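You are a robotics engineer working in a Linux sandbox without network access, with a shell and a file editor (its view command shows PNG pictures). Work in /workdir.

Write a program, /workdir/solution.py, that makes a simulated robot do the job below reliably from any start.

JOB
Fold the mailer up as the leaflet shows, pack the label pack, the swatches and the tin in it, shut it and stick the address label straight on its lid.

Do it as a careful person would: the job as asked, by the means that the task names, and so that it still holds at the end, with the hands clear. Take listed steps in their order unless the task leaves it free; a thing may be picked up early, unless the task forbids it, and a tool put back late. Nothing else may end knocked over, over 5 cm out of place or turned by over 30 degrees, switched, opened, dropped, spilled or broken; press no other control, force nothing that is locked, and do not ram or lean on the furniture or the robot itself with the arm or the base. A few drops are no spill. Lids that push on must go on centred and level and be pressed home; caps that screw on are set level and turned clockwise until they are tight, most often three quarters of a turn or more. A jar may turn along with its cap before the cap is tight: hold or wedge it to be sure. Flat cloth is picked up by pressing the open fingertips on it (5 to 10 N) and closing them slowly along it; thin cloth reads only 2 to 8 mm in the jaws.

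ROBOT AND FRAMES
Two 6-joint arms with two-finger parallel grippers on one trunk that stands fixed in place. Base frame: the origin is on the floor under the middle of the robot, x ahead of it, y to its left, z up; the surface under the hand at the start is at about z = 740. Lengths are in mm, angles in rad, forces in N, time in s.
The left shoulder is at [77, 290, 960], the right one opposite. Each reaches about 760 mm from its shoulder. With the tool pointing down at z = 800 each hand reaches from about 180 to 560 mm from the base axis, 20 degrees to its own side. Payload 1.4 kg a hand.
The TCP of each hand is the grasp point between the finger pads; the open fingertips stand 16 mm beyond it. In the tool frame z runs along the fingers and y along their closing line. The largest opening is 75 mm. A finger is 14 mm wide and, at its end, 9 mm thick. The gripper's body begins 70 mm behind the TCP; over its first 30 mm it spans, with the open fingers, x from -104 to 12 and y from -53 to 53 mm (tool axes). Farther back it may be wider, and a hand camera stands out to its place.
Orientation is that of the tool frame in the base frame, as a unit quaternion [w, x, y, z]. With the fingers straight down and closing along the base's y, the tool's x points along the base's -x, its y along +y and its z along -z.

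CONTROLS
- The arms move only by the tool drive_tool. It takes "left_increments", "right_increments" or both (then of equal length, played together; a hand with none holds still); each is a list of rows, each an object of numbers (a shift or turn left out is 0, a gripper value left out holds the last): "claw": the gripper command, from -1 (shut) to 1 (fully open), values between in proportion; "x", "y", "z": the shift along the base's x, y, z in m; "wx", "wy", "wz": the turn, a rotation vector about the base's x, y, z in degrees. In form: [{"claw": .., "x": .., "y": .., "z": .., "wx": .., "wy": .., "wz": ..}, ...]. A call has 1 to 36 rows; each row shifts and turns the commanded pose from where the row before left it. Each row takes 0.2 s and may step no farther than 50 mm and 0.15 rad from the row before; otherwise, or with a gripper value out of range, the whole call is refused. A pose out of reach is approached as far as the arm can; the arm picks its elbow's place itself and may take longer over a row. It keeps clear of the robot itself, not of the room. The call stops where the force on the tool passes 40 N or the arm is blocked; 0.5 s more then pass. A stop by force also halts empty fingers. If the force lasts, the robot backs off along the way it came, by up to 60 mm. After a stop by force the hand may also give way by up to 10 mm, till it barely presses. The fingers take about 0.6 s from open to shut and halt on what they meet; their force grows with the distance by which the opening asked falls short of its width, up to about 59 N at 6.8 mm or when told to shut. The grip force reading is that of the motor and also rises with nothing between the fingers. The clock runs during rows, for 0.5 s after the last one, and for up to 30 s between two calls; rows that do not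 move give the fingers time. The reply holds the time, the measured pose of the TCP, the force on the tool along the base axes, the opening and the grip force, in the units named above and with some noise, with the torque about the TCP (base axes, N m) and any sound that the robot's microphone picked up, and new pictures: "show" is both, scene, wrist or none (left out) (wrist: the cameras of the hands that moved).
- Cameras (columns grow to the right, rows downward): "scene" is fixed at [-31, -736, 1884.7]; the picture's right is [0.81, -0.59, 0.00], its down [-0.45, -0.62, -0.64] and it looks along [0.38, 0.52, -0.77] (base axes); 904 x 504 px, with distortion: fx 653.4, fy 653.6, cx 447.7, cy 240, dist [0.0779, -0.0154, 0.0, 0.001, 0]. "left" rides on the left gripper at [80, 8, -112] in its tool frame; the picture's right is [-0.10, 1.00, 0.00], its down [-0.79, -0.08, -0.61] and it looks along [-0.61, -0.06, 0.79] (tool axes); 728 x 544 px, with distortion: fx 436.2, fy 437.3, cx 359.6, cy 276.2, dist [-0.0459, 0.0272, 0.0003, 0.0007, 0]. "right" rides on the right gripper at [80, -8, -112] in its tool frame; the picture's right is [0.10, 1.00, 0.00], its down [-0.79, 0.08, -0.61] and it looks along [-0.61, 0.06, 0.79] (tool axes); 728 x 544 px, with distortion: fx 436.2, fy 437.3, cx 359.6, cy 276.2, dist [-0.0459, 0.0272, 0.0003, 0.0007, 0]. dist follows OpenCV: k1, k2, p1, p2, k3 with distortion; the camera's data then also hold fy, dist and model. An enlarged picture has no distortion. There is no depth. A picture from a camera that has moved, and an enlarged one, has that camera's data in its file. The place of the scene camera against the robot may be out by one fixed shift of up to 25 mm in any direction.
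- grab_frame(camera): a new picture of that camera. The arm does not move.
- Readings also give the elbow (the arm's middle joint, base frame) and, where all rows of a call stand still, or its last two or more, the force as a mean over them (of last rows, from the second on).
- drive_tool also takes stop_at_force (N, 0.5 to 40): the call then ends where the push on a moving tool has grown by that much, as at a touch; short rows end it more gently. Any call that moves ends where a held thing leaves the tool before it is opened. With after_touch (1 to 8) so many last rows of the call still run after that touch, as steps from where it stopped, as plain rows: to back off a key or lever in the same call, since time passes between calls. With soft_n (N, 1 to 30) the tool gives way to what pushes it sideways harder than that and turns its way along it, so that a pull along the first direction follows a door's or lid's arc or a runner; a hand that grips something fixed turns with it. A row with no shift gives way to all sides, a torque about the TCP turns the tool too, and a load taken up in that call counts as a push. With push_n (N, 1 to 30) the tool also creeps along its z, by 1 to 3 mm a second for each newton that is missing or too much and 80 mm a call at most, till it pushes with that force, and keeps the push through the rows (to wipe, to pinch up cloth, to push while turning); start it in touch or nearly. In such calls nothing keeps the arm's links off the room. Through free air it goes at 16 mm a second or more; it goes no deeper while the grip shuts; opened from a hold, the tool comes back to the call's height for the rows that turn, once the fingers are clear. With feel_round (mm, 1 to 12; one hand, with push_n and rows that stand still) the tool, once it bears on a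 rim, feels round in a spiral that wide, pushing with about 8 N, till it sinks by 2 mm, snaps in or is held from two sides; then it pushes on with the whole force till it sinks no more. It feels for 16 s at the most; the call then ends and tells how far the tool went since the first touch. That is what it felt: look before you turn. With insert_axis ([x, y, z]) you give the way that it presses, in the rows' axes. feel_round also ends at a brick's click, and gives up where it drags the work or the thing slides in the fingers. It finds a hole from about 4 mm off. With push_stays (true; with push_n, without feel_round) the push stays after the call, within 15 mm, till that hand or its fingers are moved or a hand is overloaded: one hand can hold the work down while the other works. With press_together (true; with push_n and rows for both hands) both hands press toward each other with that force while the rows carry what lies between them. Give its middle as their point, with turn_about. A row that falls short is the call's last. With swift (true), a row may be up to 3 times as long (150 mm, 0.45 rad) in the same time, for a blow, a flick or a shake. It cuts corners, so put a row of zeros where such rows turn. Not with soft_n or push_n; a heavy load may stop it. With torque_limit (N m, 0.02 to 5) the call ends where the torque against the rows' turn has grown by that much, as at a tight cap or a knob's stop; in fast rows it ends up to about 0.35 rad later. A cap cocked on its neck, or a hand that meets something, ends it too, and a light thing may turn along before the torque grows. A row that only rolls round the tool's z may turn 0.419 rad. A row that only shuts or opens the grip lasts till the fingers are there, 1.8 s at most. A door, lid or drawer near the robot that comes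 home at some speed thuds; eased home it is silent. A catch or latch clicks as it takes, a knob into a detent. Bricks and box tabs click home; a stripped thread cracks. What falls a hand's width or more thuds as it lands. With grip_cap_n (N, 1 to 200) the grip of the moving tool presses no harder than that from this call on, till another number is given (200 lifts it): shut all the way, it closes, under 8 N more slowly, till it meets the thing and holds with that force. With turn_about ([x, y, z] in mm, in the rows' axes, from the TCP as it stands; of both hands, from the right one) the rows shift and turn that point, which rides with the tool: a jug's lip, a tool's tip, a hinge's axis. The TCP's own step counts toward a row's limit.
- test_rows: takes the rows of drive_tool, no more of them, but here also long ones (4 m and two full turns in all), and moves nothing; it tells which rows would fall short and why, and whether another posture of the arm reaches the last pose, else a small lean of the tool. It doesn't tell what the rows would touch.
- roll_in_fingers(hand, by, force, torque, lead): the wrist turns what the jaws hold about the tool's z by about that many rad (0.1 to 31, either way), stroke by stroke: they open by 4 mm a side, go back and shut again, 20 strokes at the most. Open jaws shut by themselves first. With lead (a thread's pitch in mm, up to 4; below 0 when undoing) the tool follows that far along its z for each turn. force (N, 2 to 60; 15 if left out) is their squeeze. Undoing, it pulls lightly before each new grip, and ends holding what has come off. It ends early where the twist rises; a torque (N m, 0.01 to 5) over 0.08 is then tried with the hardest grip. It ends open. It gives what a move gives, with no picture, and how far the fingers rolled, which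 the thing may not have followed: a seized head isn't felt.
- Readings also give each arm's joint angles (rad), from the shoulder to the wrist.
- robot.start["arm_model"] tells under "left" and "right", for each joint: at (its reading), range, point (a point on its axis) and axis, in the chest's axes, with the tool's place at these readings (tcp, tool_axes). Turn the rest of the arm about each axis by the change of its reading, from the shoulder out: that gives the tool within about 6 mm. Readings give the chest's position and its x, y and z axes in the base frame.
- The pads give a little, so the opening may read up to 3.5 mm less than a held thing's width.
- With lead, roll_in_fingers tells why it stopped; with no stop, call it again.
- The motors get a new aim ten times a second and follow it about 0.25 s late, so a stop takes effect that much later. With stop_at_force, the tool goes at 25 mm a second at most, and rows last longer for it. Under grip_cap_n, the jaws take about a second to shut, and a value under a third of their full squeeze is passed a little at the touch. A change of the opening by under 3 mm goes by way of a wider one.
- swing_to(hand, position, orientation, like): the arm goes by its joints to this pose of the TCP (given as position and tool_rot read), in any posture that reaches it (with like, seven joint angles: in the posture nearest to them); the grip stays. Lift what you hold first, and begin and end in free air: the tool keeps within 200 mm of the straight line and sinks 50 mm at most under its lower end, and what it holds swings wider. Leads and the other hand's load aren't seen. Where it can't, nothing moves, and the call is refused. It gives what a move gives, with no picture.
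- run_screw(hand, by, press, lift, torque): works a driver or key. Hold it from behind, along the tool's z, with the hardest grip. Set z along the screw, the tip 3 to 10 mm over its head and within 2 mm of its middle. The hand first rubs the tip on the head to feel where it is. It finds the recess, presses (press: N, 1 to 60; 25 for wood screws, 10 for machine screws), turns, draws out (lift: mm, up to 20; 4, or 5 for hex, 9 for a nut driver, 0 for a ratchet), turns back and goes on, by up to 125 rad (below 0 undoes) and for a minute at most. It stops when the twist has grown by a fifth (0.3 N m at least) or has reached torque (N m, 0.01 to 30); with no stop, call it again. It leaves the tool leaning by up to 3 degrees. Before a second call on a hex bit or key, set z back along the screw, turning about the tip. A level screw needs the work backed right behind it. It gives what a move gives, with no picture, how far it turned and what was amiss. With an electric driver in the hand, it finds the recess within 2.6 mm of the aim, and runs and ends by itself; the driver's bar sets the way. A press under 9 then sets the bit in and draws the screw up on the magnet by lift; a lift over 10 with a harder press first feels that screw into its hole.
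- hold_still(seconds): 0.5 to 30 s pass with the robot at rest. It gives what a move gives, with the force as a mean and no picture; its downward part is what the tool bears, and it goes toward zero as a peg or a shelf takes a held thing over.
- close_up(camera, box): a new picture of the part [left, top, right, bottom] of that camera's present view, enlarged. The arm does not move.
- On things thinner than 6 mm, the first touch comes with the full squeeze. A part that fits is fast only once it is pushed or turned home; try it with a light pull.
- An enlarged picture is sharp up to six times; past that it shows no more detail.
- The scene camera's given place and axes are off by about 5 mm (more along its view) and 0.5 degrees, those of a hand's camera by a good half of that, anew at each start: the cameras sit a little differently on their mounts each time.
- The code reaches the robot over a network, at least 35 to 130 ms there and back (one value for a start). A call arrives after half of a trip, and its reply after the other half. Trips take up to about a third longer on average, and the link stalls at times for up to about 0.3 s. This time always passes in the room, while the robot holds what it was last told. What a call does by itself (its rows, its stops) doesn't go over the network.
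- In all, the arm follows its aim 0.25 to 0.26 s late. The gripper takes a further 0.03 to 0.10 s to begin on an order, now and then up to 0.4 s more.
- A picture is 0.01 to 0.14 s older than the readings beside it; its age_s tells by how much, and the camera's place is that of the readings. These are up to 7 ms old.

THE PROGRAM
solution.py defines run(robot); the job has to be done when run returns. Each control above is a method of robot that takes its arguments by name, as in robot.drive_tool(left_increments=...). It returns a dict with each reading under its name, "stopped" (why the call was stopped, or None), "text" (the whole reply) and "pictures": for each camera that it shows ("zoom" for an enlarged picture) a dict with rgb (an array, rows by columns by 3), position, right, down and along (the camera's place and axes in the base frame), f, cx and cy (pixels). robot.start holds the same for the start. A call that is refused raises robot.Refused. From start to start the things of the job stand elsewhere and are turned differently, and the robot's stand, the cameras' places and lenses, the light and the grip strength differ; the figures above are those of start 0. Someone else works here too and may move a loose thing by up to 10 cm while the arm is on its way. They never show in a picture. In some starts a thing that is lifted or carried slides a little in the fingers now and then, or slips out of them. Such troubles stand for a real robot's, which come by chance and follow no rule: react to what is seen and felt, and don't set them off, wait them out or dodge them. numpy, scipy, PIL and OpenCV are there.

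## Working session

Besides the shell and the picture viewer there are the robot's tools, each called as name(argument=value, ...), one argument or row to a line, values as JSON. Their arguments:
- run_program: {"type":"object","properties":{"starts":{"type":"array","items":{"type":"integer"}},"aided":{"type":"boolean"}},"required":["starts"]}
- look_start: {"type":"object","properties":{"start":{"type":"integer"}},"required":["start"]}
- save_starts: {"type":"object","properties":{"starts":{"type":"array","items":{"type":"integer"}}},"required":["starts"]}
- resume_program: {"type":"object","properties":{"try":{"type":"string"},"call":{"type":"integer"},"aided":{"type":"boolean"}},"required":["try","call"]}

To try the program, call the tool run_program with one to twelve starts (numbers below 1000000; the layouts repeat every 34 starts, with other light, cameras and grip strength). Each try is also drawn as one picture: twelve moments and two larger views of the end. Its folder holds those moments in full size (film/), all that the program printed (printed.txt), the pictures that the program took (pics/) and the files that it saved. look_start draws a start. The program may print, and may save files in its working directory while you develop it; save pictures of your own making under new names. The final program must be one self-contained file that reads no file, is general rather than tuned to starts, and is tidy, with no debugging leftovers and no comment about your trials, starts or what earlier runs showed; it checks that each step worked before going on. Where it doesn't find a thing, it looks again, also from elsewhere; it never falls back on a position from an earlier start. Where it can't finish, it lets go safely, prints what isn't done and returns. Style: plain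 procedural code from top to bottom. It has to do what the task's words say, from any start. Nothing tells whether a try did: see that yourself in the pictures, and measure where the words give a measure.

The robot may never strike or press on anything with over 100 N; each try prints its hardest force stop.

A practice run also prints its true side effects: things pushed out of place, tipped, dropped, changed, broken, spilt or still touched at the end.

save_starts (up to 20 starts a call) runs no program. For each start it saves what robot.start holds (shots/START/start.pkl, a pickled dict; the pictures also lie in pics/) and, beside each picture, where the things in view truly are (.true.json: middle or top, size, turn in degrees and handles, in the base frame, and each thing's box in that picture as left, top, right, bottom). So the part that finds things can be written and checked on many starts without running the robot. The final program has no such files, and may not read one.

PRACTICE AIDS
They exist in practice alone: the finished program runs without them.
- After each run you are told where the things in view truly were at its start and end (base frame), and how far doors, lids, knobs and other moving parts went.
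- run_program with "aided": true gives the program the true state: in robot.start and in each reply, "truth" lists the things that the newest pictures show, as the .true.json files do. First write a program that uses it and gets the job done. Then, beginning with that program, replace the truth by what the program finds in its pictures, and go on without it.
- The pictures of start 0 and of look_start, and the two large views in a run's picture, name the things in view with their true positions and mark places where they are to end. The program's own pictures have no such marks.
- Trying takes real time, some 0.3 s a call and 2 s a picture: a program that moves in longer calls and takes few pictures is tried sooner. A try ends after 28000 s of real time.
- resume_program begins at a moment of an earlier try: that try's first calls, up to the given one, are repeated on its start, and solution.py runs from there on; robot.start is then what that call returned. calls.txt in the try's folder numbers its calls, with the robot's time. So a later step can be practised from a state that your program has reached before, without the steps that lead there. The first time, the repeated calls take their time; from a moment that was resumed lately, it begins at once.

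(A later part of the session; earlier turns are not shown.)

```bash
cd /workdir && cat src/c_act.py src/d_fold.py
```

```text
# ---------------------------------------------------------------- holding and folding

def rest_pose(arm):
    return hand((300, arm.side * 330, 930), -arm.side * 20)


def go_above(job, arm, pose, opening=None, height=60):
    """Bring a hand through free air to just over a pose."""
    if opening is not None:
        arm.opening = opening
    swing(job, arm, shift(z=height) @ pose)


def press_down(job, force, *pairs, within=None):
    """Set fingertips gently on the card or the table and keep pressing: press_down(job, force, arm, pose, ...)."""
    pairs = list(zip(pairs[0::2], pairs[1::2]))
    move(job, *(item for arm, pose in pairs for item in (
        arm, [shift(z=22) @ pose, point(shift(z=8) @ pose, speed=40)])), within=within)
    move(job, *(item for arm, pose in pairs for item in (
        arm, [point(pose, speed=20), point(pose, push=-min(3, force / 2) * Z), point(pose, push=-force * Z)])))


def let_up(job, arm, height=70):
    move(job, arm, [point(arm.goal, push=arm.push / 3), point(arm.goal), shift(z=height) @ arm.goal])


def room_of(arm, path):
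    """How far the joints stay from their limits, the elbow from straight and the hand from the trunk."""
    poses = [getattr(way, "pose", way) for way in path]
    joints, room = posture(arm, poses[0]), np.inf
    for pose in poses:
        joints, short = solve(arm, pose, joints)
        spare = np.minimum(joints - arm.limits[:, 0] - [0, 0, 0.6, 0, 0, 0], arm.limits[:, 1] - joints)
        trunk = carry(pose, [(82, 0, -120), (-44, 0, -167)])[:, 0].min() - 165
        room = min(room, trunk / 150, spare.min() if short < 1 else -0.7 - short / 100)
    return room


def within_reach(arm, make_path, leans=(0, 10, 20, 28, 36)):
    """The path for the least of these leans that leaves the joints enough room."""
    paths = [make_path(lean) for lean in leans]
    return paths[int(np.argmax([min(room_of(arm, path), 0.2) for path in paths]))]


def wrist_heading(arm, place):
    """The heading of the hand at a place when its wrist is not rolled."""
    away = np.asarray(place)[:2] - arm.points[0][:2]
    return np.degrees(np.arctan2(away[1], away[0]))


def reaching(arm, place, going=np.zeros(3)):
    """A hand that points down at a place, leaning toward its shoulder as far as its reach asks.
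    If it is to slide that way, it also leans so that the fingertips trail the wrist."""
    away = np.r_[np.asarray(place)[:2] - arm.points[0][:2], 0]
    inward, sideways = -unit(away), np.cross(Z, unit(away))
    lean = max(np.interp(np.linalg.norm(away), [440, 520, 590, 660], [0.01, 15, 30, 44]), 18 * going @ inward)
    return hand(place, wrist_heading(arm, place), inward * lean + sideways * 8 * (going @ sideways))


def on_table(pose, opening=0.0, height=0.0):
    """The pose raised or lowered till the lowest corner of the fingertips is at this height."""
    corners = carry(pose, [(x, y * (opening / 2 + 6.5), TIP) for x in (-7, 7) for y in (-1, 1)])
    return shift(z=TABLE + height - corners[:, 2].min()) @ pose


def slide_blank(job, move_by, turn_by, force=10, speed=75, radius=118):
    """One stroke of two fingertips that press on the flat blank. The card follows only in part."""
    middle = carry(job.box, (0, 25, 0))
    count = int(max(abs(turn_by) / 12, np.linalg.norm(move_by) / 40)) + 1
    starts, paths = [], []
    for arm in job.arms:
        places = np.array([middle + np.r_[move_by, 0] * part
                           + carry(turn(Z, turn_by * (part - 0.5)), arm.side * radius * Y)
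                           for part in np.arange(count + 1) / count])
        ways = [unit(step) for step in np.gradient(places, axis=0)]
        poses = [on_table(reaching(arm, place, way), 0, CARD + 1) for place, way in zip(places, ways)]
        starts += [arm, poses[0]]
        pushes = [force * (0.5 * way - Z) for way in ways]
        paths += [arm, [point(poses[0], push=(pushes[0] - force * Z) / 2), point(poses[0], push=pushes[0])]
                  + [point(pose, push=push) for pose, push in zip(poses[1:], pushes[1:])]
                  + [point(poses[-1], push=-force * Z), point(poses[-1], push=-force / 3 * Z), point(poses[-1]),
                     shift(z=50) @ poses[-1]]]
        arm.opening = 0
    swing(job, *(shift(z=50) @ item if k % 2 else item for k, item in enumerate(starts)))
    try:
        press_down(job, force, *starts)
        move(job, *paths, speed=speed)
    except Stopped:
        LOG('slide stopped',job.reply['text'][:80])
        move(job, *(item for arm in job.arms for item in (arm, shift(z=50) @ arm.goal)))


def bring_blank(job, goal):
    for _ in range(10):
        turn_by = wrap(yaw_of(goal) - yaw_of(job.box))
        move_by = (carry(goal, (0, 25, 0)) - carry(job.box, (0, 25, 0)))[:2]
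        if abs(turn_by) < 4 and np.linalg.norm(move_by) < 12:
            return
        slide_blank(job, move_by * 1.1, np.clip(turn_by / 0.68, -72, 72))
        look_at_blank(job)


# ---------------------------------------------------------------- the things to pack

def grasp_pose(arm, place, yaw):
    heading = wrist_heading(arm, place)
    if yaw is not None:
        heading += (yaw - heading + 90) % 180 - 90
    return hand((*place, TABLE + 5), heading)


def park(job, arm, place, yaw, spot):
    pose = grasp_pose(arm, place, yaw)
    go_above(job, arm, pose, 75, 70)
    move(job, arm, [shift(z=20) @ pose, point(pose, speed=50)], within=2.5, grip_cap_n=25)
    move(job, arm, point(pose, 0))
    goal = hand((*spot, TABLE + 6), wrist_heading(arm, spot))
    move(job, arm, [shift(z=60) @ pose, shift(z=60) @ goal, shift(z=15) @ goal, point(goal, speed=40)], speed=200)
    move(job, arm, [point(goal, 75), point(goal), shift(z=70) @ goal], speed=200)


# ---------------------------------------------------------------- folding

CREASE = 0.03
OUTER, TOP, INNER = 63.0, 6.8, 60.1


def arm_at(job, side):
    """The arm on that side of the mailer, when its front wall faces the robot."""
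    return job.arms[side > 0]


def direction(out, angle):
    return np.asarray(out, float) * np.cos(np.radians(angle)) + Z * np.sin(np.radians(angle))


def toward_robot(job, along):
    return along * (1 if (job.box[:3, :3] @ along)[0] < 0 else -1)


def placed(job, pose, opening=None, push=(0, 0, 0), speed=None):
    """A waypoint given in the mailer's frame."""
    return point(job.box @ pose, opening, job.box[:3, :3] @ np.asarray(push, float), speed)


def spring(length, angle, rest=0.0):
    """The torque with which a crease of this length resists being folded on from its rest."""
    return CREASE * length * min(angle - rest, 7 + 0.44 * (angle - min(rest, 0)))


def hold_down(job, arm, place, heading, lean, opening=75, force=20):
    pose = job.box @ hand(place, heading, lean)
    pose = on_table(pose, opening, CARD + 1)
    go_above(job, arm, pose, opening, 90)
    press_down(job, force, arm, pose)


def hold_base(job, side):
    hold_down(job, arm_at(job, side), (side * 54, 24, 0), 90 + side * 90, side * 30 * X, 42, 22)


def pinch_up(job, arm, edge, out, heading, span=66, angle=35, force=22):
    """Raise a flap that lies flat: one finger presses behind its crease, the other takes its edge."""
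    out, across = np.asarray(out, float), np.cross(out, Z)
    inner = -np.sign(hand((0, 0, 0), heading)[:3, 1] @ out)

    def plan(lean):
        pose = hand(edge - out * span / 2, heading, toward_robot(job, across) * lean)
        pose = on_table(job.box @ turn(across, -3, edge) @ pose, span + 10, 1)
        pivot = carry(pose, (0, inner * (span / 2 + 3), TIP))
        return [pose, turn(job.box[:3, :3] @ across, angle + 3, pivot) @ pose]

    pose = within_reach(arm, plan)[0]
    go_above(job, arm, pose, min(75, span + 10), 70)
    move(job, arm, [shift(z=25) @ pose, point(shift(z=9) @ pose, speed=40)], within=2, grip_cap_n=13)
    move(job, arm, [point(pose, speed=18), point(pose, push=-3 * Z), point(pose, push=-12 * Z)])
    arm.touch = np.array([0, inner * span / 2, TIP])
    move(job, arm, [point(pose, push=-12 * Z), point(pose, 0, push=-12 * Z)])
    arm.touch = np.array([0, inner * (arm.width / 2 + 6), TIP])
    raised = turn(job.box[:3, :3] @ across, angle, carry(pose, arm.touch)) @ pose
    move(job, arm, [point(pose, push=-force * Z), point(raised, push=-force * Z)], speed=150)

    move(job, arm, [point(raised, 75, push=-7 * Z), point(raised), shift(z=70) @ raised], grip_cap_n=200)
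    arm.touch = TIP * Z


def approach_edge(job, arm, pose, out, opening):
    """Come down beside a raised flap's edge without touching the table."""
    before = shift(*job.box[:3, :3] @ out * 12) @ pose
    go_above(job, arm, before, opening, 70)
    move(job, arm, point(shift(z=12) @ before, speed=80), within=2)
    move(job, arm, point(before, speed=25), within=2)


def lay_over(job, arm, hinge, out, size, heading, start, end, binding=0.0, lean=30):
    """Take a raised flap by its edge with the shut fingers and lay it over, so that it springs back upright.
    Past 135 degrees it may take `binding` newtons more for each degree."""
    length, width = size
    out, across = np.asarray(out, float), np.cross(out, Z)
    axis = direction(out, 90 - lean)
    lifting = np.linspace(start, 95 - lean, 5) if start < 85 - lean else np.array([start - 8])
    angles = np.r_[lifting, np.linspace(lifting[-1], end, 7)[1:]]

    def plan(aside):
        upright = turn(across, -lean) @ hand((0, 0, 0), heading, toward_robot(job, across) * aside)
        corners = carry(upright, [(x, y, TIP) for x in (-7, 7) for y in (-6.5, 6.5)])
        rim = corners[np.argsort(corners @ direction(out, 180 - lean))[2:]].mean(0)
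        bite = min(13, (length * np.sin(np.radians(start)) - 5 - rim[2] + corners[:, 2].min()) / axis[2])
        path = []
        for angle in angles:
            along, normal = direction(out, angle), direction(out, angle + 90)
            depth = np.interp(angle, [min(start, 40), 75 - lean, 95 - lean, 125 - lean], [bite, bite - 3.5, bite - 3, 12])
            place = along * length - axis * depth if angle < 90 - lean else along * (length - depth)
            corner = rim if angle < 90 else corners[np.argmax(corners @ normal)]
            pose = shift(*(hinge + place - normal * CARD / 2 - corner + across * (corner @ across))) @ upright
            push = spring(width, max(angle, start), start) / (length - 12) + binding * max(0, angle - 135)
            path.append(placed(job, pose, push=normal * push))
        return path

    def reached():
        corners = carry(inverse(job.box) @ arm.pose, [(x, y, TIP) for x in (-7, 7) for y in (-6.5, 6.5)]) - hinge
        return np.degrees(np.arctan2(corners[:, 2], corners @ out)
                          + CARD / 2 / np.hypot(corners[:, 2], corners @ out)).max()

    path = within_reach(arm, plan)
    approach_edge(job, arm, path[0].pose, out, 0)
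    move(job, arm, path[:-6], speed=50)

    move(job, arm, path[-6:], speed=70)
    MARK(job,f'over{reached():.0f}',arm)
    for _ in range(4):
        if reached() > end - 2 or np.linalg.norm(arm.force) > 27:
            break
        move(job, arm, point(arm.goal, push=arm.push + 3.5 * unit(arm.push)))
        MARK(job,f'more{reached():.0f}',arm)
    away = shift(*job.box[:3, :3] @ out * 20 + Z * 70) @ path[-5].pose
    move(job, arm, [point(way.pose, push=way.push / 3) for way in path[:-6:-1]] + [away])


def raise_front(job):
    left, right = job.arms
    for _ in range(4):
        if job.angles["front"] > 17:
            break
        pinch_up(job, right, np.array([-50, -121.6, 0]), -Y, 0)
        observe(job)
    for end in (160, 163, 165):
        swing(job, right, rest_pose(right))
        hold_down(job, left, (-45, 26, 0), -90, 36 * Y, force=22)
        lay_over(job, right, np.array([62, -59, CARD / 2]), -Y, (62.6, 190), 0, job.angles["front"], end, 0.35)
        let_up(job, left)
        swing(job, right, rest_pose(right))
        observe(job)
        if job.angles["front"] > 84:
            break


def grip_front(job, arm, side):
    """Hold the front wall upright, and the mailer on the table by it."""
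    def grip(angle):
        return job.box @ panel_pose("front", {"front": angle}) @ inverse(
            panel_pose("front", {"front": 90})) @ hand((side * 45, -59, 38), 90 + side * 90, side * 28 * X)

    pose = grip(job.angles["front"])
    go_above(job, arm, pose, 45, 70)
    move(job, arm, point(pose, speed=60), within=2.5)
    move(job, arm, point(pose, 0), grip_cap_n=200)
    move(job, arm, [grip(89), point(grip(89), push=-5 * Z), point(grip(89), push=-10 * Z)])


def let_go(job, arm, opening=40):
    move(job, arm, [point(arm.goal, push=arm.push / 3), point(arm.goal)])
    move(job, arm, [point(arm.goal, opening), point(arm.goal), shift(z=75) @ arm.goal], grip_cap_n=200)


def carry_box(job, goal):
    """Take the upright front wall between the fingers and slide the mailer to another place."""
    arm = job.arms[0]
    turn_by = wrap(yaw_of(goal) - yaw_of(job.box))
    grip = inverse(goal) @ within_reach(arm, lambda lean: [
        place @ hand((-30, -59, 40), 0, -lean * X) for place in (job.box, goal)])[1]
    go_above(job, arm, job.box @ grip, 45, 70)
    move(job, arm, point(job.box @ grip, speed=60), within=2.5)
    move(job, arm, point(job.box @ grip, 0), grip_cap_n=200)
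    start, end = carry(job.box, (0, 25, 0)), carry(goal, (0, 25, 0))
    places = [flat(*(start + (end - start) * part)[:2], yaw_of(job.box) + turn_by * part) @ shift(y=-25)
              for part in np.linspace(0, 1, 7)[1:]]
    move(job, arm, [shift(z=1) @ place @ grip for place in places], within=3)
    move(job, arm, [point(goal @ grip, 40), point(goal @ grip), shift(z=70) @ goal @ grip])
    job.box = goal
    observe(job)


def prefold_back_ear(job, side):
    arm, other, name = arm_at(job, side), arm_at(job, -side), ("back ear", side)
    swing(job, other, rest_pose(other))
    for _ in range(4):
        if job.angles[name] > 19:
            break
        pinch_up(job, arm, np.array([side * 149.3, 85, 0]), side * X, 90, span=60)
        observe(job)
    swing(job, arm, rest_pose(arm))
    hold_base(job, -side)
    lay_over(job, arm, np.array([side * 95, 85, CARD / 2]), side * X, (54.3, 58), 90, job.angles[name], 165)
    let_up(job, other)
    observe(job)


def prefold_front_ear(job, side):
    """Push the ear round its upright crease with one finger, then squeeze it against the wall."""
    arm, other = arm_at(job, side), arm_at(job, -side)
    start = job.angles["front ear", side]

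    def way(angle, radius, opening):
        along = np.array([side * np.cos(np.radians(angle)), np.sin(np.radians(angle)), 0])
        edge = np.array([side * 95, -59, 16]) + along * radius
        middle = edge + side * 7 * X - Y * (opening / 2 + np.interp(angle, [60, 120], [10, -1]))
        return placed(job, hand(middle, 90 + side * 90, side * 41 * X), opening)

    path = [way(min(start, 0) - 35, 45, 0), way(min(start, 0), 37, 0), way(0, 42, 0), way(30, 41, 0), way(50, 39, 0),
            way(52, 38, 20), way(54, 38, 40), way(56, 38, 60), way(80, 38, 60), way(105, 37, 60), way(130, 36, 60)]
    squeezed = hand((side * 72, -57, 16), 90 + side * 90, side * 41 * X)
    grip_front(job, other, -side)
    go_above(job, arm, path[0].pose, 0, 80)
    move(job, arm, point(path[0].pose, speed=70), within=3)
    move(job, arm, path[1:5], speed=70)
    MARK(job,'50',arm)
    move(job, arm, path[5:], speed=70)
    MARK(job,'130',arm)
    move(job, arm, [placed(job, shift(y=-8) @ squeezed, 44), placed(job, shift(y=-2) @ squeezed, 28),
                    placed(job, squeezed, 14), placed(job, squeezed, 6), placed(job, squeezed)])
    MARK(job,'squeezed',arm)
    move(job, arm, [placed(job, shift(y=-2) @ squeezed, 28), path[-1], path[-2], path[-3], path[-4],
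                    shift(z=80) @ path[-4].pose])
    let_go(job, other)
    observe(job)


def raise_back(job):
    """Swing the back wall up by its ears, hand over hand. The left hand keeps hold of it."""
    holder = None
    for side, start, end in ((-1, job.angles["back"], 34), (1, 31, 64), (-1, 61, 91)):
        arm = arm_at(job, side)

        def plan(lean):
            wall = panel_pose("back", {"back": start})
            grip = inverse(wall) @ hand(carry(wall, (side * 95, 99, 36)), 90, -lean * Y, (0, 0, TIP - 9))
            poses = [panel_pose("back", {"back": angle}) @ grip for angle in np.linspace(start, end, 4)]
            return [placed(job, shift(z=55) @ poses[0])] + [placed(job, pose, push=-7 * Z) for pose in poses]

        path = within_reach(arm, plan, (13, 17, 21, 25))
        go_above(job, arm, path[1].pose, 45, 55)
        move(job, arm, point(path[1].pose, speed=60), within=2)
        move(job, arm, point(path[1].pose, 0), grip_cap_n=200)
        move(job, arm, point(path[1].pose, push=-4 * Z))
        if holder:
            let_go(job, holder)
            swing(job, holder, rest_pose(holder))
        move(job, arm, path[2:], speed=110)
        MARK(job,end,arm)
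        holder = arm
    observe(job)


def side_path(job, side):
    out = side * X
    start = job.angles["top", side] + job.angles["inner", side]
    bite = min(15, INNER * np.sin(np.radians(start)) - 7)

    def way(outer, top, inner, depth, opening, tilt, aside, press):
        total = outer + top + inner
        hinge = (98.3 * out + CARD / 2 * Z + OUTER * direction(out, outer) + TOP * direction(out, outer + top))
        if total < 90 - tilt:
            tip = hinge + direction(out, total) * INNER - direction(out, 90 - tilt) * depth
        else:
            tip = hinge + direction(out, total) * (INNER - depth)
        corner = 7 * np.sin(np.radians(aside)) * max(0, -np.cos(np.radians(total + tilt)))
        tip = tip + direction(out, total - 90) * (CARD / 2 + corner)
        back = np.interp(total + tilt, [165, 195], [6.5, 0])
        pose = turn(np.cross(Z, out), tilt) @ hand((0, 0, 0), 90, -aside * Y)
        pose = shift(*tip + direction(out, -tilt) * (back + opening / 2) + np.interp(aside, [30, 48], [21, 28]) * Y) @ pose
        return placed(job, pose, opening, -press * Z)

    return [way(*stage) for stage in (
        (0, 0, start, bite, 0, 25, 10, 0), (6, 6, 32, bite - 1, 0, 25, 10, 0), (20, 10, 44, 17, 0, 25, 15, 0),
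        (42, 11, 54, 21, 0, 25, 22, 0), (58, 11, 62, 24, 40, 25, 26, 0), (64, 11, 76, 25, 66, 28, 28, 0),
        (65, 11, 88, 25, 62, 43, 30, 0), (67, 11, 93, 25, 39, 43, 30, 1), (80, 11, 95, 24, 39, 32, 34, 1),
        (90, 11, 100, 23, 39, 20, 37, 2), (90, 12, 118, 22, 35, 10, 39, 3), (90, 14, 134, 20, 28, 4, 42, 3),
        (90, 35, 130, 18, 19, 2, 48, 3))]


def roll_side(job, side):
    """Lift a side flap by its edge and roll it over the ears."""
    arm = arm_at(job, side)
    path = side_path(job, side)
    approach_edge(job, arm, path[0].pose, side * X, 0)
    move(job, arm, path, speed=70, grip_cap_n=200)
    MARK(job,'rolled',arm)


def lock_side(job, side):
    """Squeeze a rolled wall together and press on it with the palm; it slips down as the grip
    eases, till its tabs click. The hand stays on the wall to hold the mailer."""
    arm = arm_at(job, side)

    def way(height, opening, press, tilt=4):
        pose = turn(Y, -side * tilt, (side * 95, 0, 35)) @ hand((side * 95, 36, height), 90, -52 * Y)
        return placed(job, pose, opening, -press * Z)

    arm.touch, job.clicks = np.array([0, 0, -85.0]), 0
    move(job, arm, [way(22, 20, 4), way(18, 18, 10)], speed=40)
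    for press in (33, 36, 38, 40, 42, 44):
        move(job, arm, [way(17, None, 14), way(17, 0, 14), way(16, 0, press - 8), way(16, 0, press)], grip_cap_n=200)
        move(job, arm, [way(16, 0, press)] * 3, grip_cap_n=1)
        move(job, arm, [way(16, arm.width + 4.5, press)] * 2, grip_cap_n=200)
        MARK(job,press,arm)
        if job.clicks:
            break
    move(job, arm, [way(16, 17, 25), way(17, 17, 14), way(17, 17, 14, -2)])
    observe(job)
```

```bash
cd /workdir && cat src/e_lid.py src/f_label.py src/dev.py src/x11.py src/x15.py src/z_wrap.py; cat mk
```

```text
# ---------------------------------------------------------------- packing and shutting

def pick(job, arm, place, yaw, lean):
    """Grip a thing across its short side, with the hand leaning back along it."""
    def grasp(heading):
        return on_table(hand((*place, 0), heading, carry(turn(Z, heading), -lean * X)), 0, 2.5)

    heading = wrist_heading(arm, place)
    poses = [grasp(heading)] if yaw is None else [grasp(yaw), grasp(yaw + 180)]
    pose = max(poses, key=lambda pose: room_of(arm, [pose]))
    go_above(job, arm, pose, 75, 60)
    move(job, arm, shift(z=22) @ pose, within=2, grip_cap_n=30)
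    move(job, arm, [point(pose, speed=40), point(pose, 0), point(pose)])
    move(job, arm, shift(z=25) @ pose)
    return arm.width


def lay_in(job, arm, down, final, heading, lean):
    """Lower what the hand holds into the mailer and push it along the floor to its place."""
    def pose(across, height):
        return on_table(job.box @ hand((across, -3, 0), heading, -lean * Y), 0, CARD + height)

    width = arm.width
    beside = shift(*job.box[:3, :3] @ (-arm.side * 130, -45, 0)) @ pose(down, 100)
    swing(job, arm, shift(z=75) @ arm.goal)
    swing(job, arm, beside)
    move(job, arm, [pose(down, 90), pose(down, 72)], within=2.5)
    move(job, arm, [pose(down, 25), point(pose(down, 5), speed=50), point(pose(final, 5), speed=40)])
    MARK(job,'in',arm)
    move(job, arm, [point(pose(final, 3.5)), point(pose(final, 3.5), width + 8), point(pose(final, 3.5)),
                    point(pose(final, 30), speed=60), pose(final, 95), beside])
    swing(job, arm, rest_pose(arm))


def crease_wings(job):
    """Both hands take a wing each and bend it forward, so that the two turns cancel."""
    def grip(side, angle):
        upright = panel_pose("lid", {"back": 90})
        pose = inverse(upright) @ hand(carry(upright, (side * 121, 190, CARD / 2)), 90 + side * 90, side * 56 * X)
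        return job.box @ panel_pose(("wing", side), {**job.angles, ("wing", side): angle}) @ pose

    def both(make_path):
        return [item for side in (-1, 1) for item in (arm_at(job, side), make_path(side))]

    for arm in job.arms:
        arm.opening = 36
    swing(job, *both(lambda side: grip(side, 0) @ shift(z=-42)))
    move(job, *both(lambda side: point(grip(side, 0), speed=70)), within=2.5, grip_cap_n=200)
    move(job, *both(lambda side: point(grip(side, 0), 0)))
    MARK(job,'gripped',*job.arms)
    move(job, *both(lambda side: [grip(side, angle) for angle in (20, 40, 60, 73)]))
    MARK(job,'bent',*job.arms)
    move(job, *both(lambda side: [grip(side, 58), grip(side, 40), point(grip(side, 40), 36), point(grip(side, 40)),
                                  grip(side, 40) @ shift(z=-50)]))


def wing_way(job, side, wing, lid, clamp=0.0, back_off=0.0):
    upright = panel_pose("lid", {"back": 90})
    panel = panel_pose(("wing", side), {"back": 90, ("wing", side): wing})
    pose = turn(Z, -side * 4) @ turn(X, np.interp(lid, [84, 140, 180], [-12, -23, -55])) @ hand((0, 0, 0), 90 + side * 90, side * 50 * X)
    corners = carry(pose, [(x, y, TIP) for x in (-7, 7) for y in (-17, 17)])
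    corner = corners[np.argmin(corners @ (side * X + Y))]
    place = carry(panel, (side * 127, 207, -back_off))
    lowered = panel_pose("lid", {"back": job.angles["back"], "lid": lid - job.angles["back"]}) @ inverse(upright)
    tipped = lid - job.angles["back"] - job.angles["lid"]
    push = (panel[:3, 2] * min(2.5, (wing - job.angles["wing", side]) / 14) - side * clamp * X
            - Z * clamp * 0.55 * np.sin(np.radians(lid)) - Y * spring(175, tipped) / 150)
    return placed(job, lowered @ shift(*place - corner) @ pose, 27, lowered[:3, :3] @ push * (not back_off))


def lower_wings(job, end=148):
    """One fingertip of each hand folds a wing in till the other bears on its crease. The hands
    then draw the lid down between them, till the side walls hold the wings."""
    def way(*values):
        return wing_way(job, *values)

    def both(make_path):
        return [item for side in (-1, 1) for item in (arm_at(job, side), make_path(side))]

    lid = job.angles["back"] + job.angles["lid"]
    for arm in job.arms:
        arm.opening = 27
    swing(job, *both(lambda side: way(side, job.angles["wing", side], lid, 0, 12).pose @ shift(z=-40)))
    move(job, *both(lambda side: way(side, job.angles["wing", side], lid, 0, 12)), within=2.5)
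    move(job, *both(lambda side: [way(side, wing, lid) for wing in (50, 65, 80, 93)]), speed=60)
    MARK(job,'in',*job.arms)
    move(job, *both(lambda side: [way(side, 94, lid, 3), way(side, 94, lid, 7)]), speed=60)
    MARK(job,'clamp',*job.arms)
    for angle in np.linspace(lid, end, 5)[1:]:
        move(job, *both(lambda side: way(side, 94, angle, 7)), speed=60)
        MARK(job,round(angle),*job.arms)
    end -= 18
    move(job, *both(lambda side: [way(side, 94, end, 7), way(side, 94, end, 2), way(side, 90, end, 0, 12),
                                  way(side, 90, end, 0, 12).pose @ shift(z=-40)]), speed=60)


def fold_tuck(job):
    """The left hand holds the lid across a wing. The right one pushes the tuck over with one
    finger and squeezes it against the lid."""
    left, right = job.arms
    lid = panel_pose("lid", job.angles) @ shift(0, 236.4, CARD / 2) @ turn(X, -90)

    def way(angle, radius, opening, pressing=1):
        along, normal = direction(Y, 90 + angle), direction(Y, 180 + angle)
        finger = along * radius - normal * CARD / 2 + Y * np.interp(angle, [70, 110], [6.5, 0])
        pose = (shift(*finger + 18 * X) @ turn(X, np.interp(angle, [0, 50, 100], [24, 14, 0]))
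                @ hand(Y * opening / 2 + 4 * Z, 180, 36 * X))
        return placed(job, lid @ pose, opening, lid[:3, :3] @ normal * pressing * spring(164, max(angle, 0)) / radius)

    def squeezing(forward, opening):
        return placed(job, lid @ hand((18, -forward, -27), 180, 36 * X), opening)

    grip = job.box @ lid @ hand((-75, 0, -46), 0, -68 * X)
    path = [way(-20, 46, 0), way(-5, 44, 0), way(22, 44, 0), way(50, 42, 0), way(58, 41, 20), way(66, 40, 40),
            way(74, 39, 60), way(95, 38, 60), way(115, 37, 60), way(133, 36, 60)]
    left.opening, right.opening = 36, 0
    swing(job, left, grip @ shift(z=-85), right, shift(0, -140, 45) @ path[0].pose)
    move(job, left, grip, right, [shift(z=40) @ path[0].pose, path[0].pose], within=2.5, grip_cap_n=200)
    move(job, left, [point(grip, 0), point(grip), point(grip, push=-4 * Z), point(grip, push=-8 * Z)])
    MARK(job,'held',left,right)
    move(job, right, path[1:4], speed=70)
    MARK(job,50,left,right)
    move(job, right, path[4:8], speed=70)
    MARK(job,95,left,right)
    move(job, right, path[8:], speed=70)
    MARK(job,133,left,right)
    move(job, right, [squeezing(10, 44), squeezing(6, 28), squeezing(3, 14), squeezing(2, 6), squeezing(2, 0),
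                      squeezing(2, 0)])
    MARK(job,'squeezed',left,right)
    move(job, right, [squeezing(6, 28), squeezing(12, 50), way(133, 36, 60, 0), way(110, 37, 60, 0), way(85, 38, 60, 0),
                      shift(z=40) @ way(85, 38, 60).pose, shift(0, -160, 40) @ way(85, 38, 60).pose])
    move(job, left, [point(grip), point(grip, 36), point(grip), grip @ shift(z=-75)])


def push_lid(job):
    """The open jaws straddle the lid's front edge, which draws the tuck in as the lid goes down."""
    right = job.arms[1]

    def way(rise, opening, force, gap=0.0, back=86.0):
        lid = panel_pose("lid", {"back": back, "lid": 180 - back - rise})
        tilt = np.interp(rise, [0, 16, 24], [0, 22, 52 - 24]) if rise < 24 else 52 - rise
        pose = turn(X, tilt) @ hand((0, 0, 0), 180, 22 * X)
        corner = carry(pose, (0, 0, TIP)) + carry(turn(X, tilt), (-6.5, opening / 2, -2.6))
        return placed(job, shift(*carry(lid, (0, 211, -gap)) - corner) @ pose, opening, (0, 0.3 * force, -force))

    rise = 180 - job.angles["back"] - job.angles["lid"]
    right.opening = 50
    swing(job, right, shift(0, -130, 50) @ way(rise, 50, 0, 12).pose)
    move(job, right, [shift(z=35) @ way(rise, 50, 0, 12).pose, way(rise, 50, 0, 12)], within=2.5)
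    move(job, right, [way(rise - 4, 44, 0.5), way(38, 32, 1.5), way(32, 30, 2)], speed=50)
    MARK(job,32,right)
    move(job, right, [way(25, 30, 2.5), way(18, 30, 3)], speed=40)
    MARK(job,18,right)
    move(job, right, [way(16, 50, 3), way(8, 50, 3.5), way(0, 50, 4)], speed=50)
    MARK(job,0,right)
    move(job, right, [way(-2, 50, 8), way(-2, 50, 12)], speed=60)
    MARK(job,'home',right)
    move(job, right, [way(0, 50, 3), way(5, 50, 1.5), way(12, 50, 1)], speed=20)
    MARK(job,'eased',right)
    move(job, right, [way(25, 50, 0), way(40, 50, 0), way(40, 50, 0, 40)], speed=30)


def shift_shut_box(job, goal):
    """Take the shut mailer between the two hands and slide it to another place."""
    def both(make_path):
        return [item for side in (-1, 1) for item in (arm_at(job, side), make_path(side))]

    def way(side, box, gap=0.0, force=0.0, height=30.0):
        pose = hand((side * (104 + gap), 0, height), 90, (side * 18, -8, 0))
        return point(box @ pose, 0, -side * force * box[:3, 0])

    for arm in job.arms:
        arm.opening = 0
    swing(job, *both(lambda side: way(side, job.box, 14, 0, 100).pose))
    move(job, *both(lambda side: way(side, job.box, 14)), within=3)
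    move(job, *both(lambda side: [way(side, job.box), way(side, job.box, 0, 3.5)]), speed=50)
    move(job, *both(lambda side: [way(side, between(job.box, goal, part), 0, 3.5) for part in (0.5, 1)]), speed=70)
    move(job, *both(lambda side: [way(side, goal), way(side, goal, 14), way(side, goal, 14, 0, 100)]))
    job.box = goal
# ---------------------------------------------------------------- the address label

LABEL = (60.0, 105.0)
LABEL_HEIGHT = 815.0


def label_grip(label, pitch, roll, depth=11.0):
    """The hand at the label's near end, one finger over it and one under it."""
    return label @ hand((0, depth - LABEL[1] / 2, 0), 90 + roll * 90, (pitch - 90) * Y)


def peel_label(job, label):
    right = job.arms[1]
    grips = [label_grip(label, pitch, roll) for pitch in (28, 34) for roll in (1, -1)]
    grip = max(grips, key=lambda grip: min(0.2, room_of(right, [grip, shift(z=70) @ grip])))
    back = shift(*label[:3, :3] @ (0, -45, 0))
    right.opening = 26
    swing(job, right, shift(z=70) @ back @ grip)
    move(job, right, back @ grip, within=2)
    move(job, right, point(grip, speed=50), within=1.5, grip_cap_n=200)
    move(job, right, [point(grip, 0), point(grip), point(grip)])
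    MARK(job,'gripped',right)
    for length in (45, 70, 100, 150):
        move(job, right, point(shift(*label[:3, :3] @ (0, 0.15 * length, 0.52 * length)) @ grip, speed=30))


def stick_label(job, pitch, roll):
    left, right = job.arms
    far = np.array([20, 55.3, 66])

    def held(slope, lift=0.0, length=95.0, opening=None, back=0.0):
        tip = far + length * direction(-Y, slope) + Z * lift - Y * back
        return placed(job, hand(tip, 90 + roll * 90, (pitch - 90) * Y), opening)

    def dab(along, height=0.0, force=0.0):
        return placed(job, hand((20, along, 65 + (along - 20) * 0.045 + height), 0, (-32, 3, 0)), 0, -force * Z)

    swing(job, right, held(39, 40).pose)
    move(job, right, held(39, 8), within=1.5)
    MARK(job,'hover',right); LAB(job)
    move(job, right, [held(39, 0), held(36, 0), held(28, 0, 94)], speed=25)
    MARK(job,'touch',right); LAB(job)
    move(job, right, [held(18, 0, 94), held(10, 0, 94.5), held(4, 0, 94.5)], speed=30)
    MARK(job,'down',right); LAB(job)
    go_above(job, left, dab(42).pose, 0, 30)
    for along in (42, 24, 6):
        move(job, left, [dab(along, 8), point(dab(along, 1).pose, speed=25), dab(along, 0, 4), dab(along, 0, 8)])
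        if along > 6:
            move(job, left, [dab(along, 0, 2), dab(along, 10)])
    MARK(job,'held',left,right); LAB(job)
    move(job, right, [held(4, 4, 94.5, 12), held(4, 4, 94.5, 12)])
    MARK(job,'open',left,right); LAB(job)
    move(job, right, [held(4, 4, 94.5, 12, 15), held(4, 4, 94.5, 12, 28)], speed=20)
    MARK(job,'away',left,right); LAB(job)
    let_up(job, left)
import pickle, time, glob, os
np.set_printoptions(suppress=True, linewidth=220, precision=1)
class Spy:
    def __init__(s, robot, n=0):
        s.r=robot; s.n=n; s.start=robot.start; s.Refused=robot.Refused; s.truth={}; s.last=None; s.t=0; s.pic=0; s.seen=[]; s.fresh=False
    def __getattr__(s, k):
        f=getattr(s.r,k)
        def g(**kw):
            s.n+=1; r=f(**kw); s.last=r; s.t=r.get('time',s.t); s.pic+=bool(r.get('pictures'))
            if r.get('truth') and r.get('pictures'): s.truth={**s.truth,**{t['name'].replace('mailer ',''):t for t in r['truth']}}; s.seen=[t['name'].replace('mailer ','') for t in r['truth']]; s.fresh=True
            for l in r['text'].split('\n'):
                if any(w in l for w in('click','thud','sound','crack','heard','short','stopped')) and not l.startswith('truth'): LOG('   ~',l[:200])
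            return r
        return g
SPY=None; DRY=False
def LOG(*a):
    with open('log.txt','a') as f: print(f'[{SPY.n} {SPY.t:.0f}s]',*a,file=f)
SHORT={'front wall':'F','back wall':'B','lid':'L','tuck flap':'T'}
for s_,c_ in(('left','l'),('right','r')):
    for n_,k_ in(('front ear','fe'),('back ear','be'),('outer wall','O'),('wall top','P'),('inner wall','I'),('lid wing','W')): SHORT[s_+' '+n_]=c_+k_
def ANG(job=None):
    t=SPY.truth; o=' '.join(f"{k}{'=' if n in SPY.seen else '~'}{t[n]['now']:.0f}" for n,k in SHORT.items() if n in t and abs(t[n]['now'])>0.6)
    if 'mailer' in t: o+=f" box={[int(x) for x in t['mailer']['centre']]},{t['mailer']['yaw']:.0f},t{t['mailer']['tilt']}"
    return o
def ST(job,tag,*arms):
    o=''
    for a in arms:
        I=inverse(job.box); p=carry(I@a.pose,TIP*Z); o+=f' {a.name[0]}:tip{p} err{p-carry(I@a.goal,TIP*Z)} F{I[:3,:3]@a.force} w{a.width:.0f}'
    LOG(tag,o,ANG() if getattr(SPY,'fresh',0) is True else ''); SPY.fresh=False
def SNAP(job,tag,cams=('scene',),at=(0,40,30),size=260):
    for c in cams:
        if c=='scene':
            p=job.scene; C=camera_pose(p); P=carry(job.box,at); uv=project(p,C,P); w=size*p['f']/np.linalg.norm(P-C[:3,3])
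            b=[max(0,int(uv[0]-w)),max(0,int(uv[1]-w*.56)),min(903,int(uv[0]+w)),min(503,int(uv[1]+w*.56))]
            im=SPY.close_up(camera='scene',box=b)['pictures']['zoom']['rgb']
        else: im=SPY.grab_frame(camera=c)['pictures'][c]['rgb']
        im=im[:,:,::-1].copy(); cv2.putText(im,f'{SPY.n} {tag}',(5,28),0,1,(0,0,255),2); cv2.imwrite(f's{SPY.n:04d}_{tag}_{c}.jpg',im)
def SAVE(job,tag):
    r=job.robot; job.robot=None; rp=job.reply; job.reply=None
    pickle.dump((job,SPY.n),open(f'ck_{tag}.pkl','wb')); job.robot=r; job.reply=rp; LOG('CHECKPOINT',tag,'call',SPY.n)
def LOAD(robot,path):
    global SPY
    job,n=pickle.load(open(path,'rb')); SPY=job.robot=Spy(robot,n)
    job.clicks=0
    for a in job.arms: a.__dict__.setdefault('touch',TIP*Z); a.resting=0; a.error=np.r_[a.error,np.zeros(len(ERROR_SPREAD)-len(a.error))]; a.friction=FRICTION.copy()
    return job
def NEW(robot):
    global SPY
    SPY=Spy(robot)
    job=SimpleNamespace(robot=SPY,arms=[make_arm(robot.start,n) for n in HANDS],sightings=[],placings=[],clicks=0,scene=robot.start['pictures']['scene'])
    take_readings(job,robot.start)
    return job
def TRUE(job):
    t=SPY.truth; m=t['mailer']; P=[];Q=[]
    loc={'front wall':(0,-59),'back wall':(0,59),'left outer wall':(-98.3,0),'right outer wall':(98.3,0)}
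    return flat(*m['centre'][:2],m['yaw'])
def SEE(job,*arms):
    job.placings.append(np.array([*job.box[:2,3],yaw_of(job.box)]))
    ok=[note_blank(job,hand_view(job,a)) for a in arms]
    if not DRY: LOG('see',ok,calibrate(job),job.placings[-1],ANG())
_tr=take_readings
def take_readings(job,reply):
    _tr(job,reply)
    with open('rec.pkl','ab') as f:
        for a in job.arms:
            if hasattr(a,'aim') and a.name+'_moment' in reply: pickle.dump((SPY.n,a.name,a.command.copy(),a.aim.copy(),a.joints.copy(),a.lag.copy(),a.push.copy(),a.force.copy(),np.array(reply[a.name+'_moment']),a.pose.copy()),f)
def RESUME(robot,path,n,box=None):
    job=LOAD(robot,path); SPY.n=n
    if not DRY:
        take_readings(job,robot.start)
        for a in job.arms: a.push=np.zeros(3); take_over(job,a); a.opening=a.width
    if box: job.box=flat(*box)
    return job
def TBOX(job,off=(0,4,0.5)):
    m=SPY.truth.get('mailer')
    if m and not DRY: job.box=flat(m['centre'][0]+off[0],m['centre'][1]+off[1],m['yaw']+off[2])
    return job.box

TN={'front':'front wall','back':'back wall','lid':'lid','tuck':'tuck flap'}
for s_,w_ in((-1,'left'),(1,'right')):
    for k_,n_ in(('front ear','front ear'),('back ear','back ear'),('outer','outer wall'),('top','wall top'),('inner','inner wall'),('wing','lid wing')): TN[k_,s_]=w_+' '+n_
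def TSTATE(job):
    if not hasattr(job,'angles'): job.angles={k:0. for k in TN}
    for k,n in TN.items():
        if n in SPY.truth: job.angles[k]=SPY.truth[n]['now']
    TBOX(job)
MARKS=True; PICS=()
def MARK(job,tag,*arms):
    if not MARKS: return
    if PICS: SNAP(job,str(tag).replace(' ',''),[a.name if c=='hand' else c for c in PICS for a in arms[:1]])
    else: SPY.grab_frame(camera='scene')
    ST(job,tag,*arms)
def tobserve(job):
    SPY.grab_frame(camera='scene'); LOG('==>',ANG()); TSTATE(job); SPY.fresh=False
    if DRY:
        for k in job.angles:
            if job.angles[k]==0: job.angles[k]=22. if k=='front' or k[0]=='back ear' else -38. if k[0]=='front ear' else 9.
observe=tobserve
def look_at_blank(job):
    tobserve(job)
    if DRY: job.box=flat(CX,-40,0)
def ZOOM(job,tag,arm,at,size):
    p=SPY.grab_frame(camera=arm.name)['pictures'][arm.name]; C=arm.pose@lens_of(arm); P=carry(job.box,at); uv=project(p,C,P); w=size*p['f']/np.linalg.norm(P-C[:3,3])
    if DRY: return
    b=[max(0,int(uv[0]-w)),max(0,int(uv[1]-w*.75)),min(727,int(uv[0]+w)),min(543,int(uv[1]+w*.75))]
    im=SPY.close_up(camera=arm.name,box=b)['pictures']['zoom']['rgb'][:,:,::-1].copy(); cv2.putText(im,f'{SPY.n} {tag}',(5,28),0,1,(0,0,255),2); cv2.imwrite(f's{SPY.n:04d}_{tag}.jpg',im)
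def LAB(job):
    t=SPY.truth.get('address label')
    if t and not DRY: LOG('   label',carry(inverse(job.box),np.array(t['centre'])+(0,4,0)),round(t['yaw']+.5-yaw_of(job.box),1),t['tilt'],t['foot_top_z'],{k:v for k,v in t.items() if k not in('name','centre','size','yaw','tilt','foot_top_z','box')})
_hv=hand_view
TAG=''
def hand_view(job,arm):
    v=_hv(job,arm)
    if not DRY:
        p={k:x for k,x in v.picture.items() if k!='rgb'}
        with open('views.pkl','ab') as f:
            pickle.dump(dict(n=SPY.n,tag=TAG,name=arm.name,png=cv2.imencode('.png',v.picture['rgb'])[1],picture=p,truth=dict(SPY.truth),seen=list(SPY.seen),
                arms=[dict(joints=a.joints.copy(),lag=a.lag.copy(),width=a.width,error=a.error.copy()) for a in job.arms],box=getattr(job,'box',None),angles=dict(getattr(job,'angles',{}))),f)
    return v
CX=400
def early(robot):
    global MARKS
    MARKS=False
    job=RESUME(robot,'/workdir/runs/010_start7/ck_cal.pkl',37); L,R=job.arms
    observe(job)
    bring_blank(job,flat(CX,-40,0))
    swing(job,L,rest_pose(L))
    if DRY: job.angles['front']=0
    raise_front(job)
    swing(job,L,rest_pose(L))
    carry_box(job,flat(390,-25,-97))
    for side in(1,-1):
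        swing(job,L,rest_pose(L),R,rest_pose(R))
        for i in range(3):
            pinch_up(job,arm_at(job,side),np.array([side*228.2,0,0]),side*X,90,span=66,angle=40); observe(job)
            if job.angles['top',side]+job.angles['inner',side]>17: break
    for side in(1,-1):
        if DRY: job.angles['back ear',side]=0
        prefold_back_ear(job,side)
    for side in(1,-1):
        swing(job,L,rest_pose(L),R,rest_pose(R))
        prefold_front_ear(job,side)
    swing(job,L,rest_pose(L),R,rest_pose(R))
    SAVE(job,'c')
    MARKS=True
    return job
PICS=("scene",)
def run(robot):
    job=RESUME(robot,'/workdir/runs/048_start7/ck_c.pkl',245); L,R=job.arms
    if not DRY: observe(job)
    raise_back(job)
    if job.angles['back']<80 and not DRY: return
    SAVE(job,'c2')
    roll_side(job,1)
    let_go(job,L)
    observe(job)
    roll_side(job,-1)
    SAVE(job,'d')
    let_go(job,L,30)
    let_go(job,R,30)
    observe(job)
SURVEY = [(310, 440, 950, -50, -5, 0), (310, 260, 950, 50, 5, 0), (440, 290, 1040, 10, 25, 0), (330, 190, 1000, -40, 15, 0)]
CLOSE = [(330, 105, 860, 60, -15, 40), (370, 100, 880, 40, -30, 10), (380, 185, 860, -10, 30, -30),
         (360, 200, 880, -60, 40, 35), (410, 160, 850, -70, 45, -35), (290, 170, 890, -140, -10, 0)]
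def viewpoint(arm, x, y, z, heading, back, aside):
    heading *= arm.side
    return hand((x, y * arm.side, z), heading, carry(turn(Z, heading), (-back, aside * arm.side, 0)))
def run(robot):
    job=NEW(robot); L,R=job.arms
    if not DRY: pickle.dump({k:v for k,v in robot.start.items()},open('start.pkl','wb'))
    for a in job.arms: take_over(job,a)
    for c in SURVEY+CLOSE+[(340,280,950,-62,30,0)]:
        swing(job,L,viewpoint(L,*c),R,viewpoint(R,*c))
        for a in job.arms: hand_view(job,a)
    SPY.grab_frame(camera='scene')

_run=run
def run(robot):
    import traceback
    try: _run(robot)
    except Exception as e:
        LOG('EXC',repr(e)[:200],[(f.name,f.line[:50]) for f in traceback.extract_tb(e.__traceback__)[1:4]])
        if DRY: raise
        SPY.grab_frame(camera='scene'); LOG(ANG())
#!/bin/bash
cd /workdir; (cat src/[a-w]_*.py 2>/dev/null; cat src/dev.py src/$1; echo; cat src/z_wrap.py) > solution.py
```

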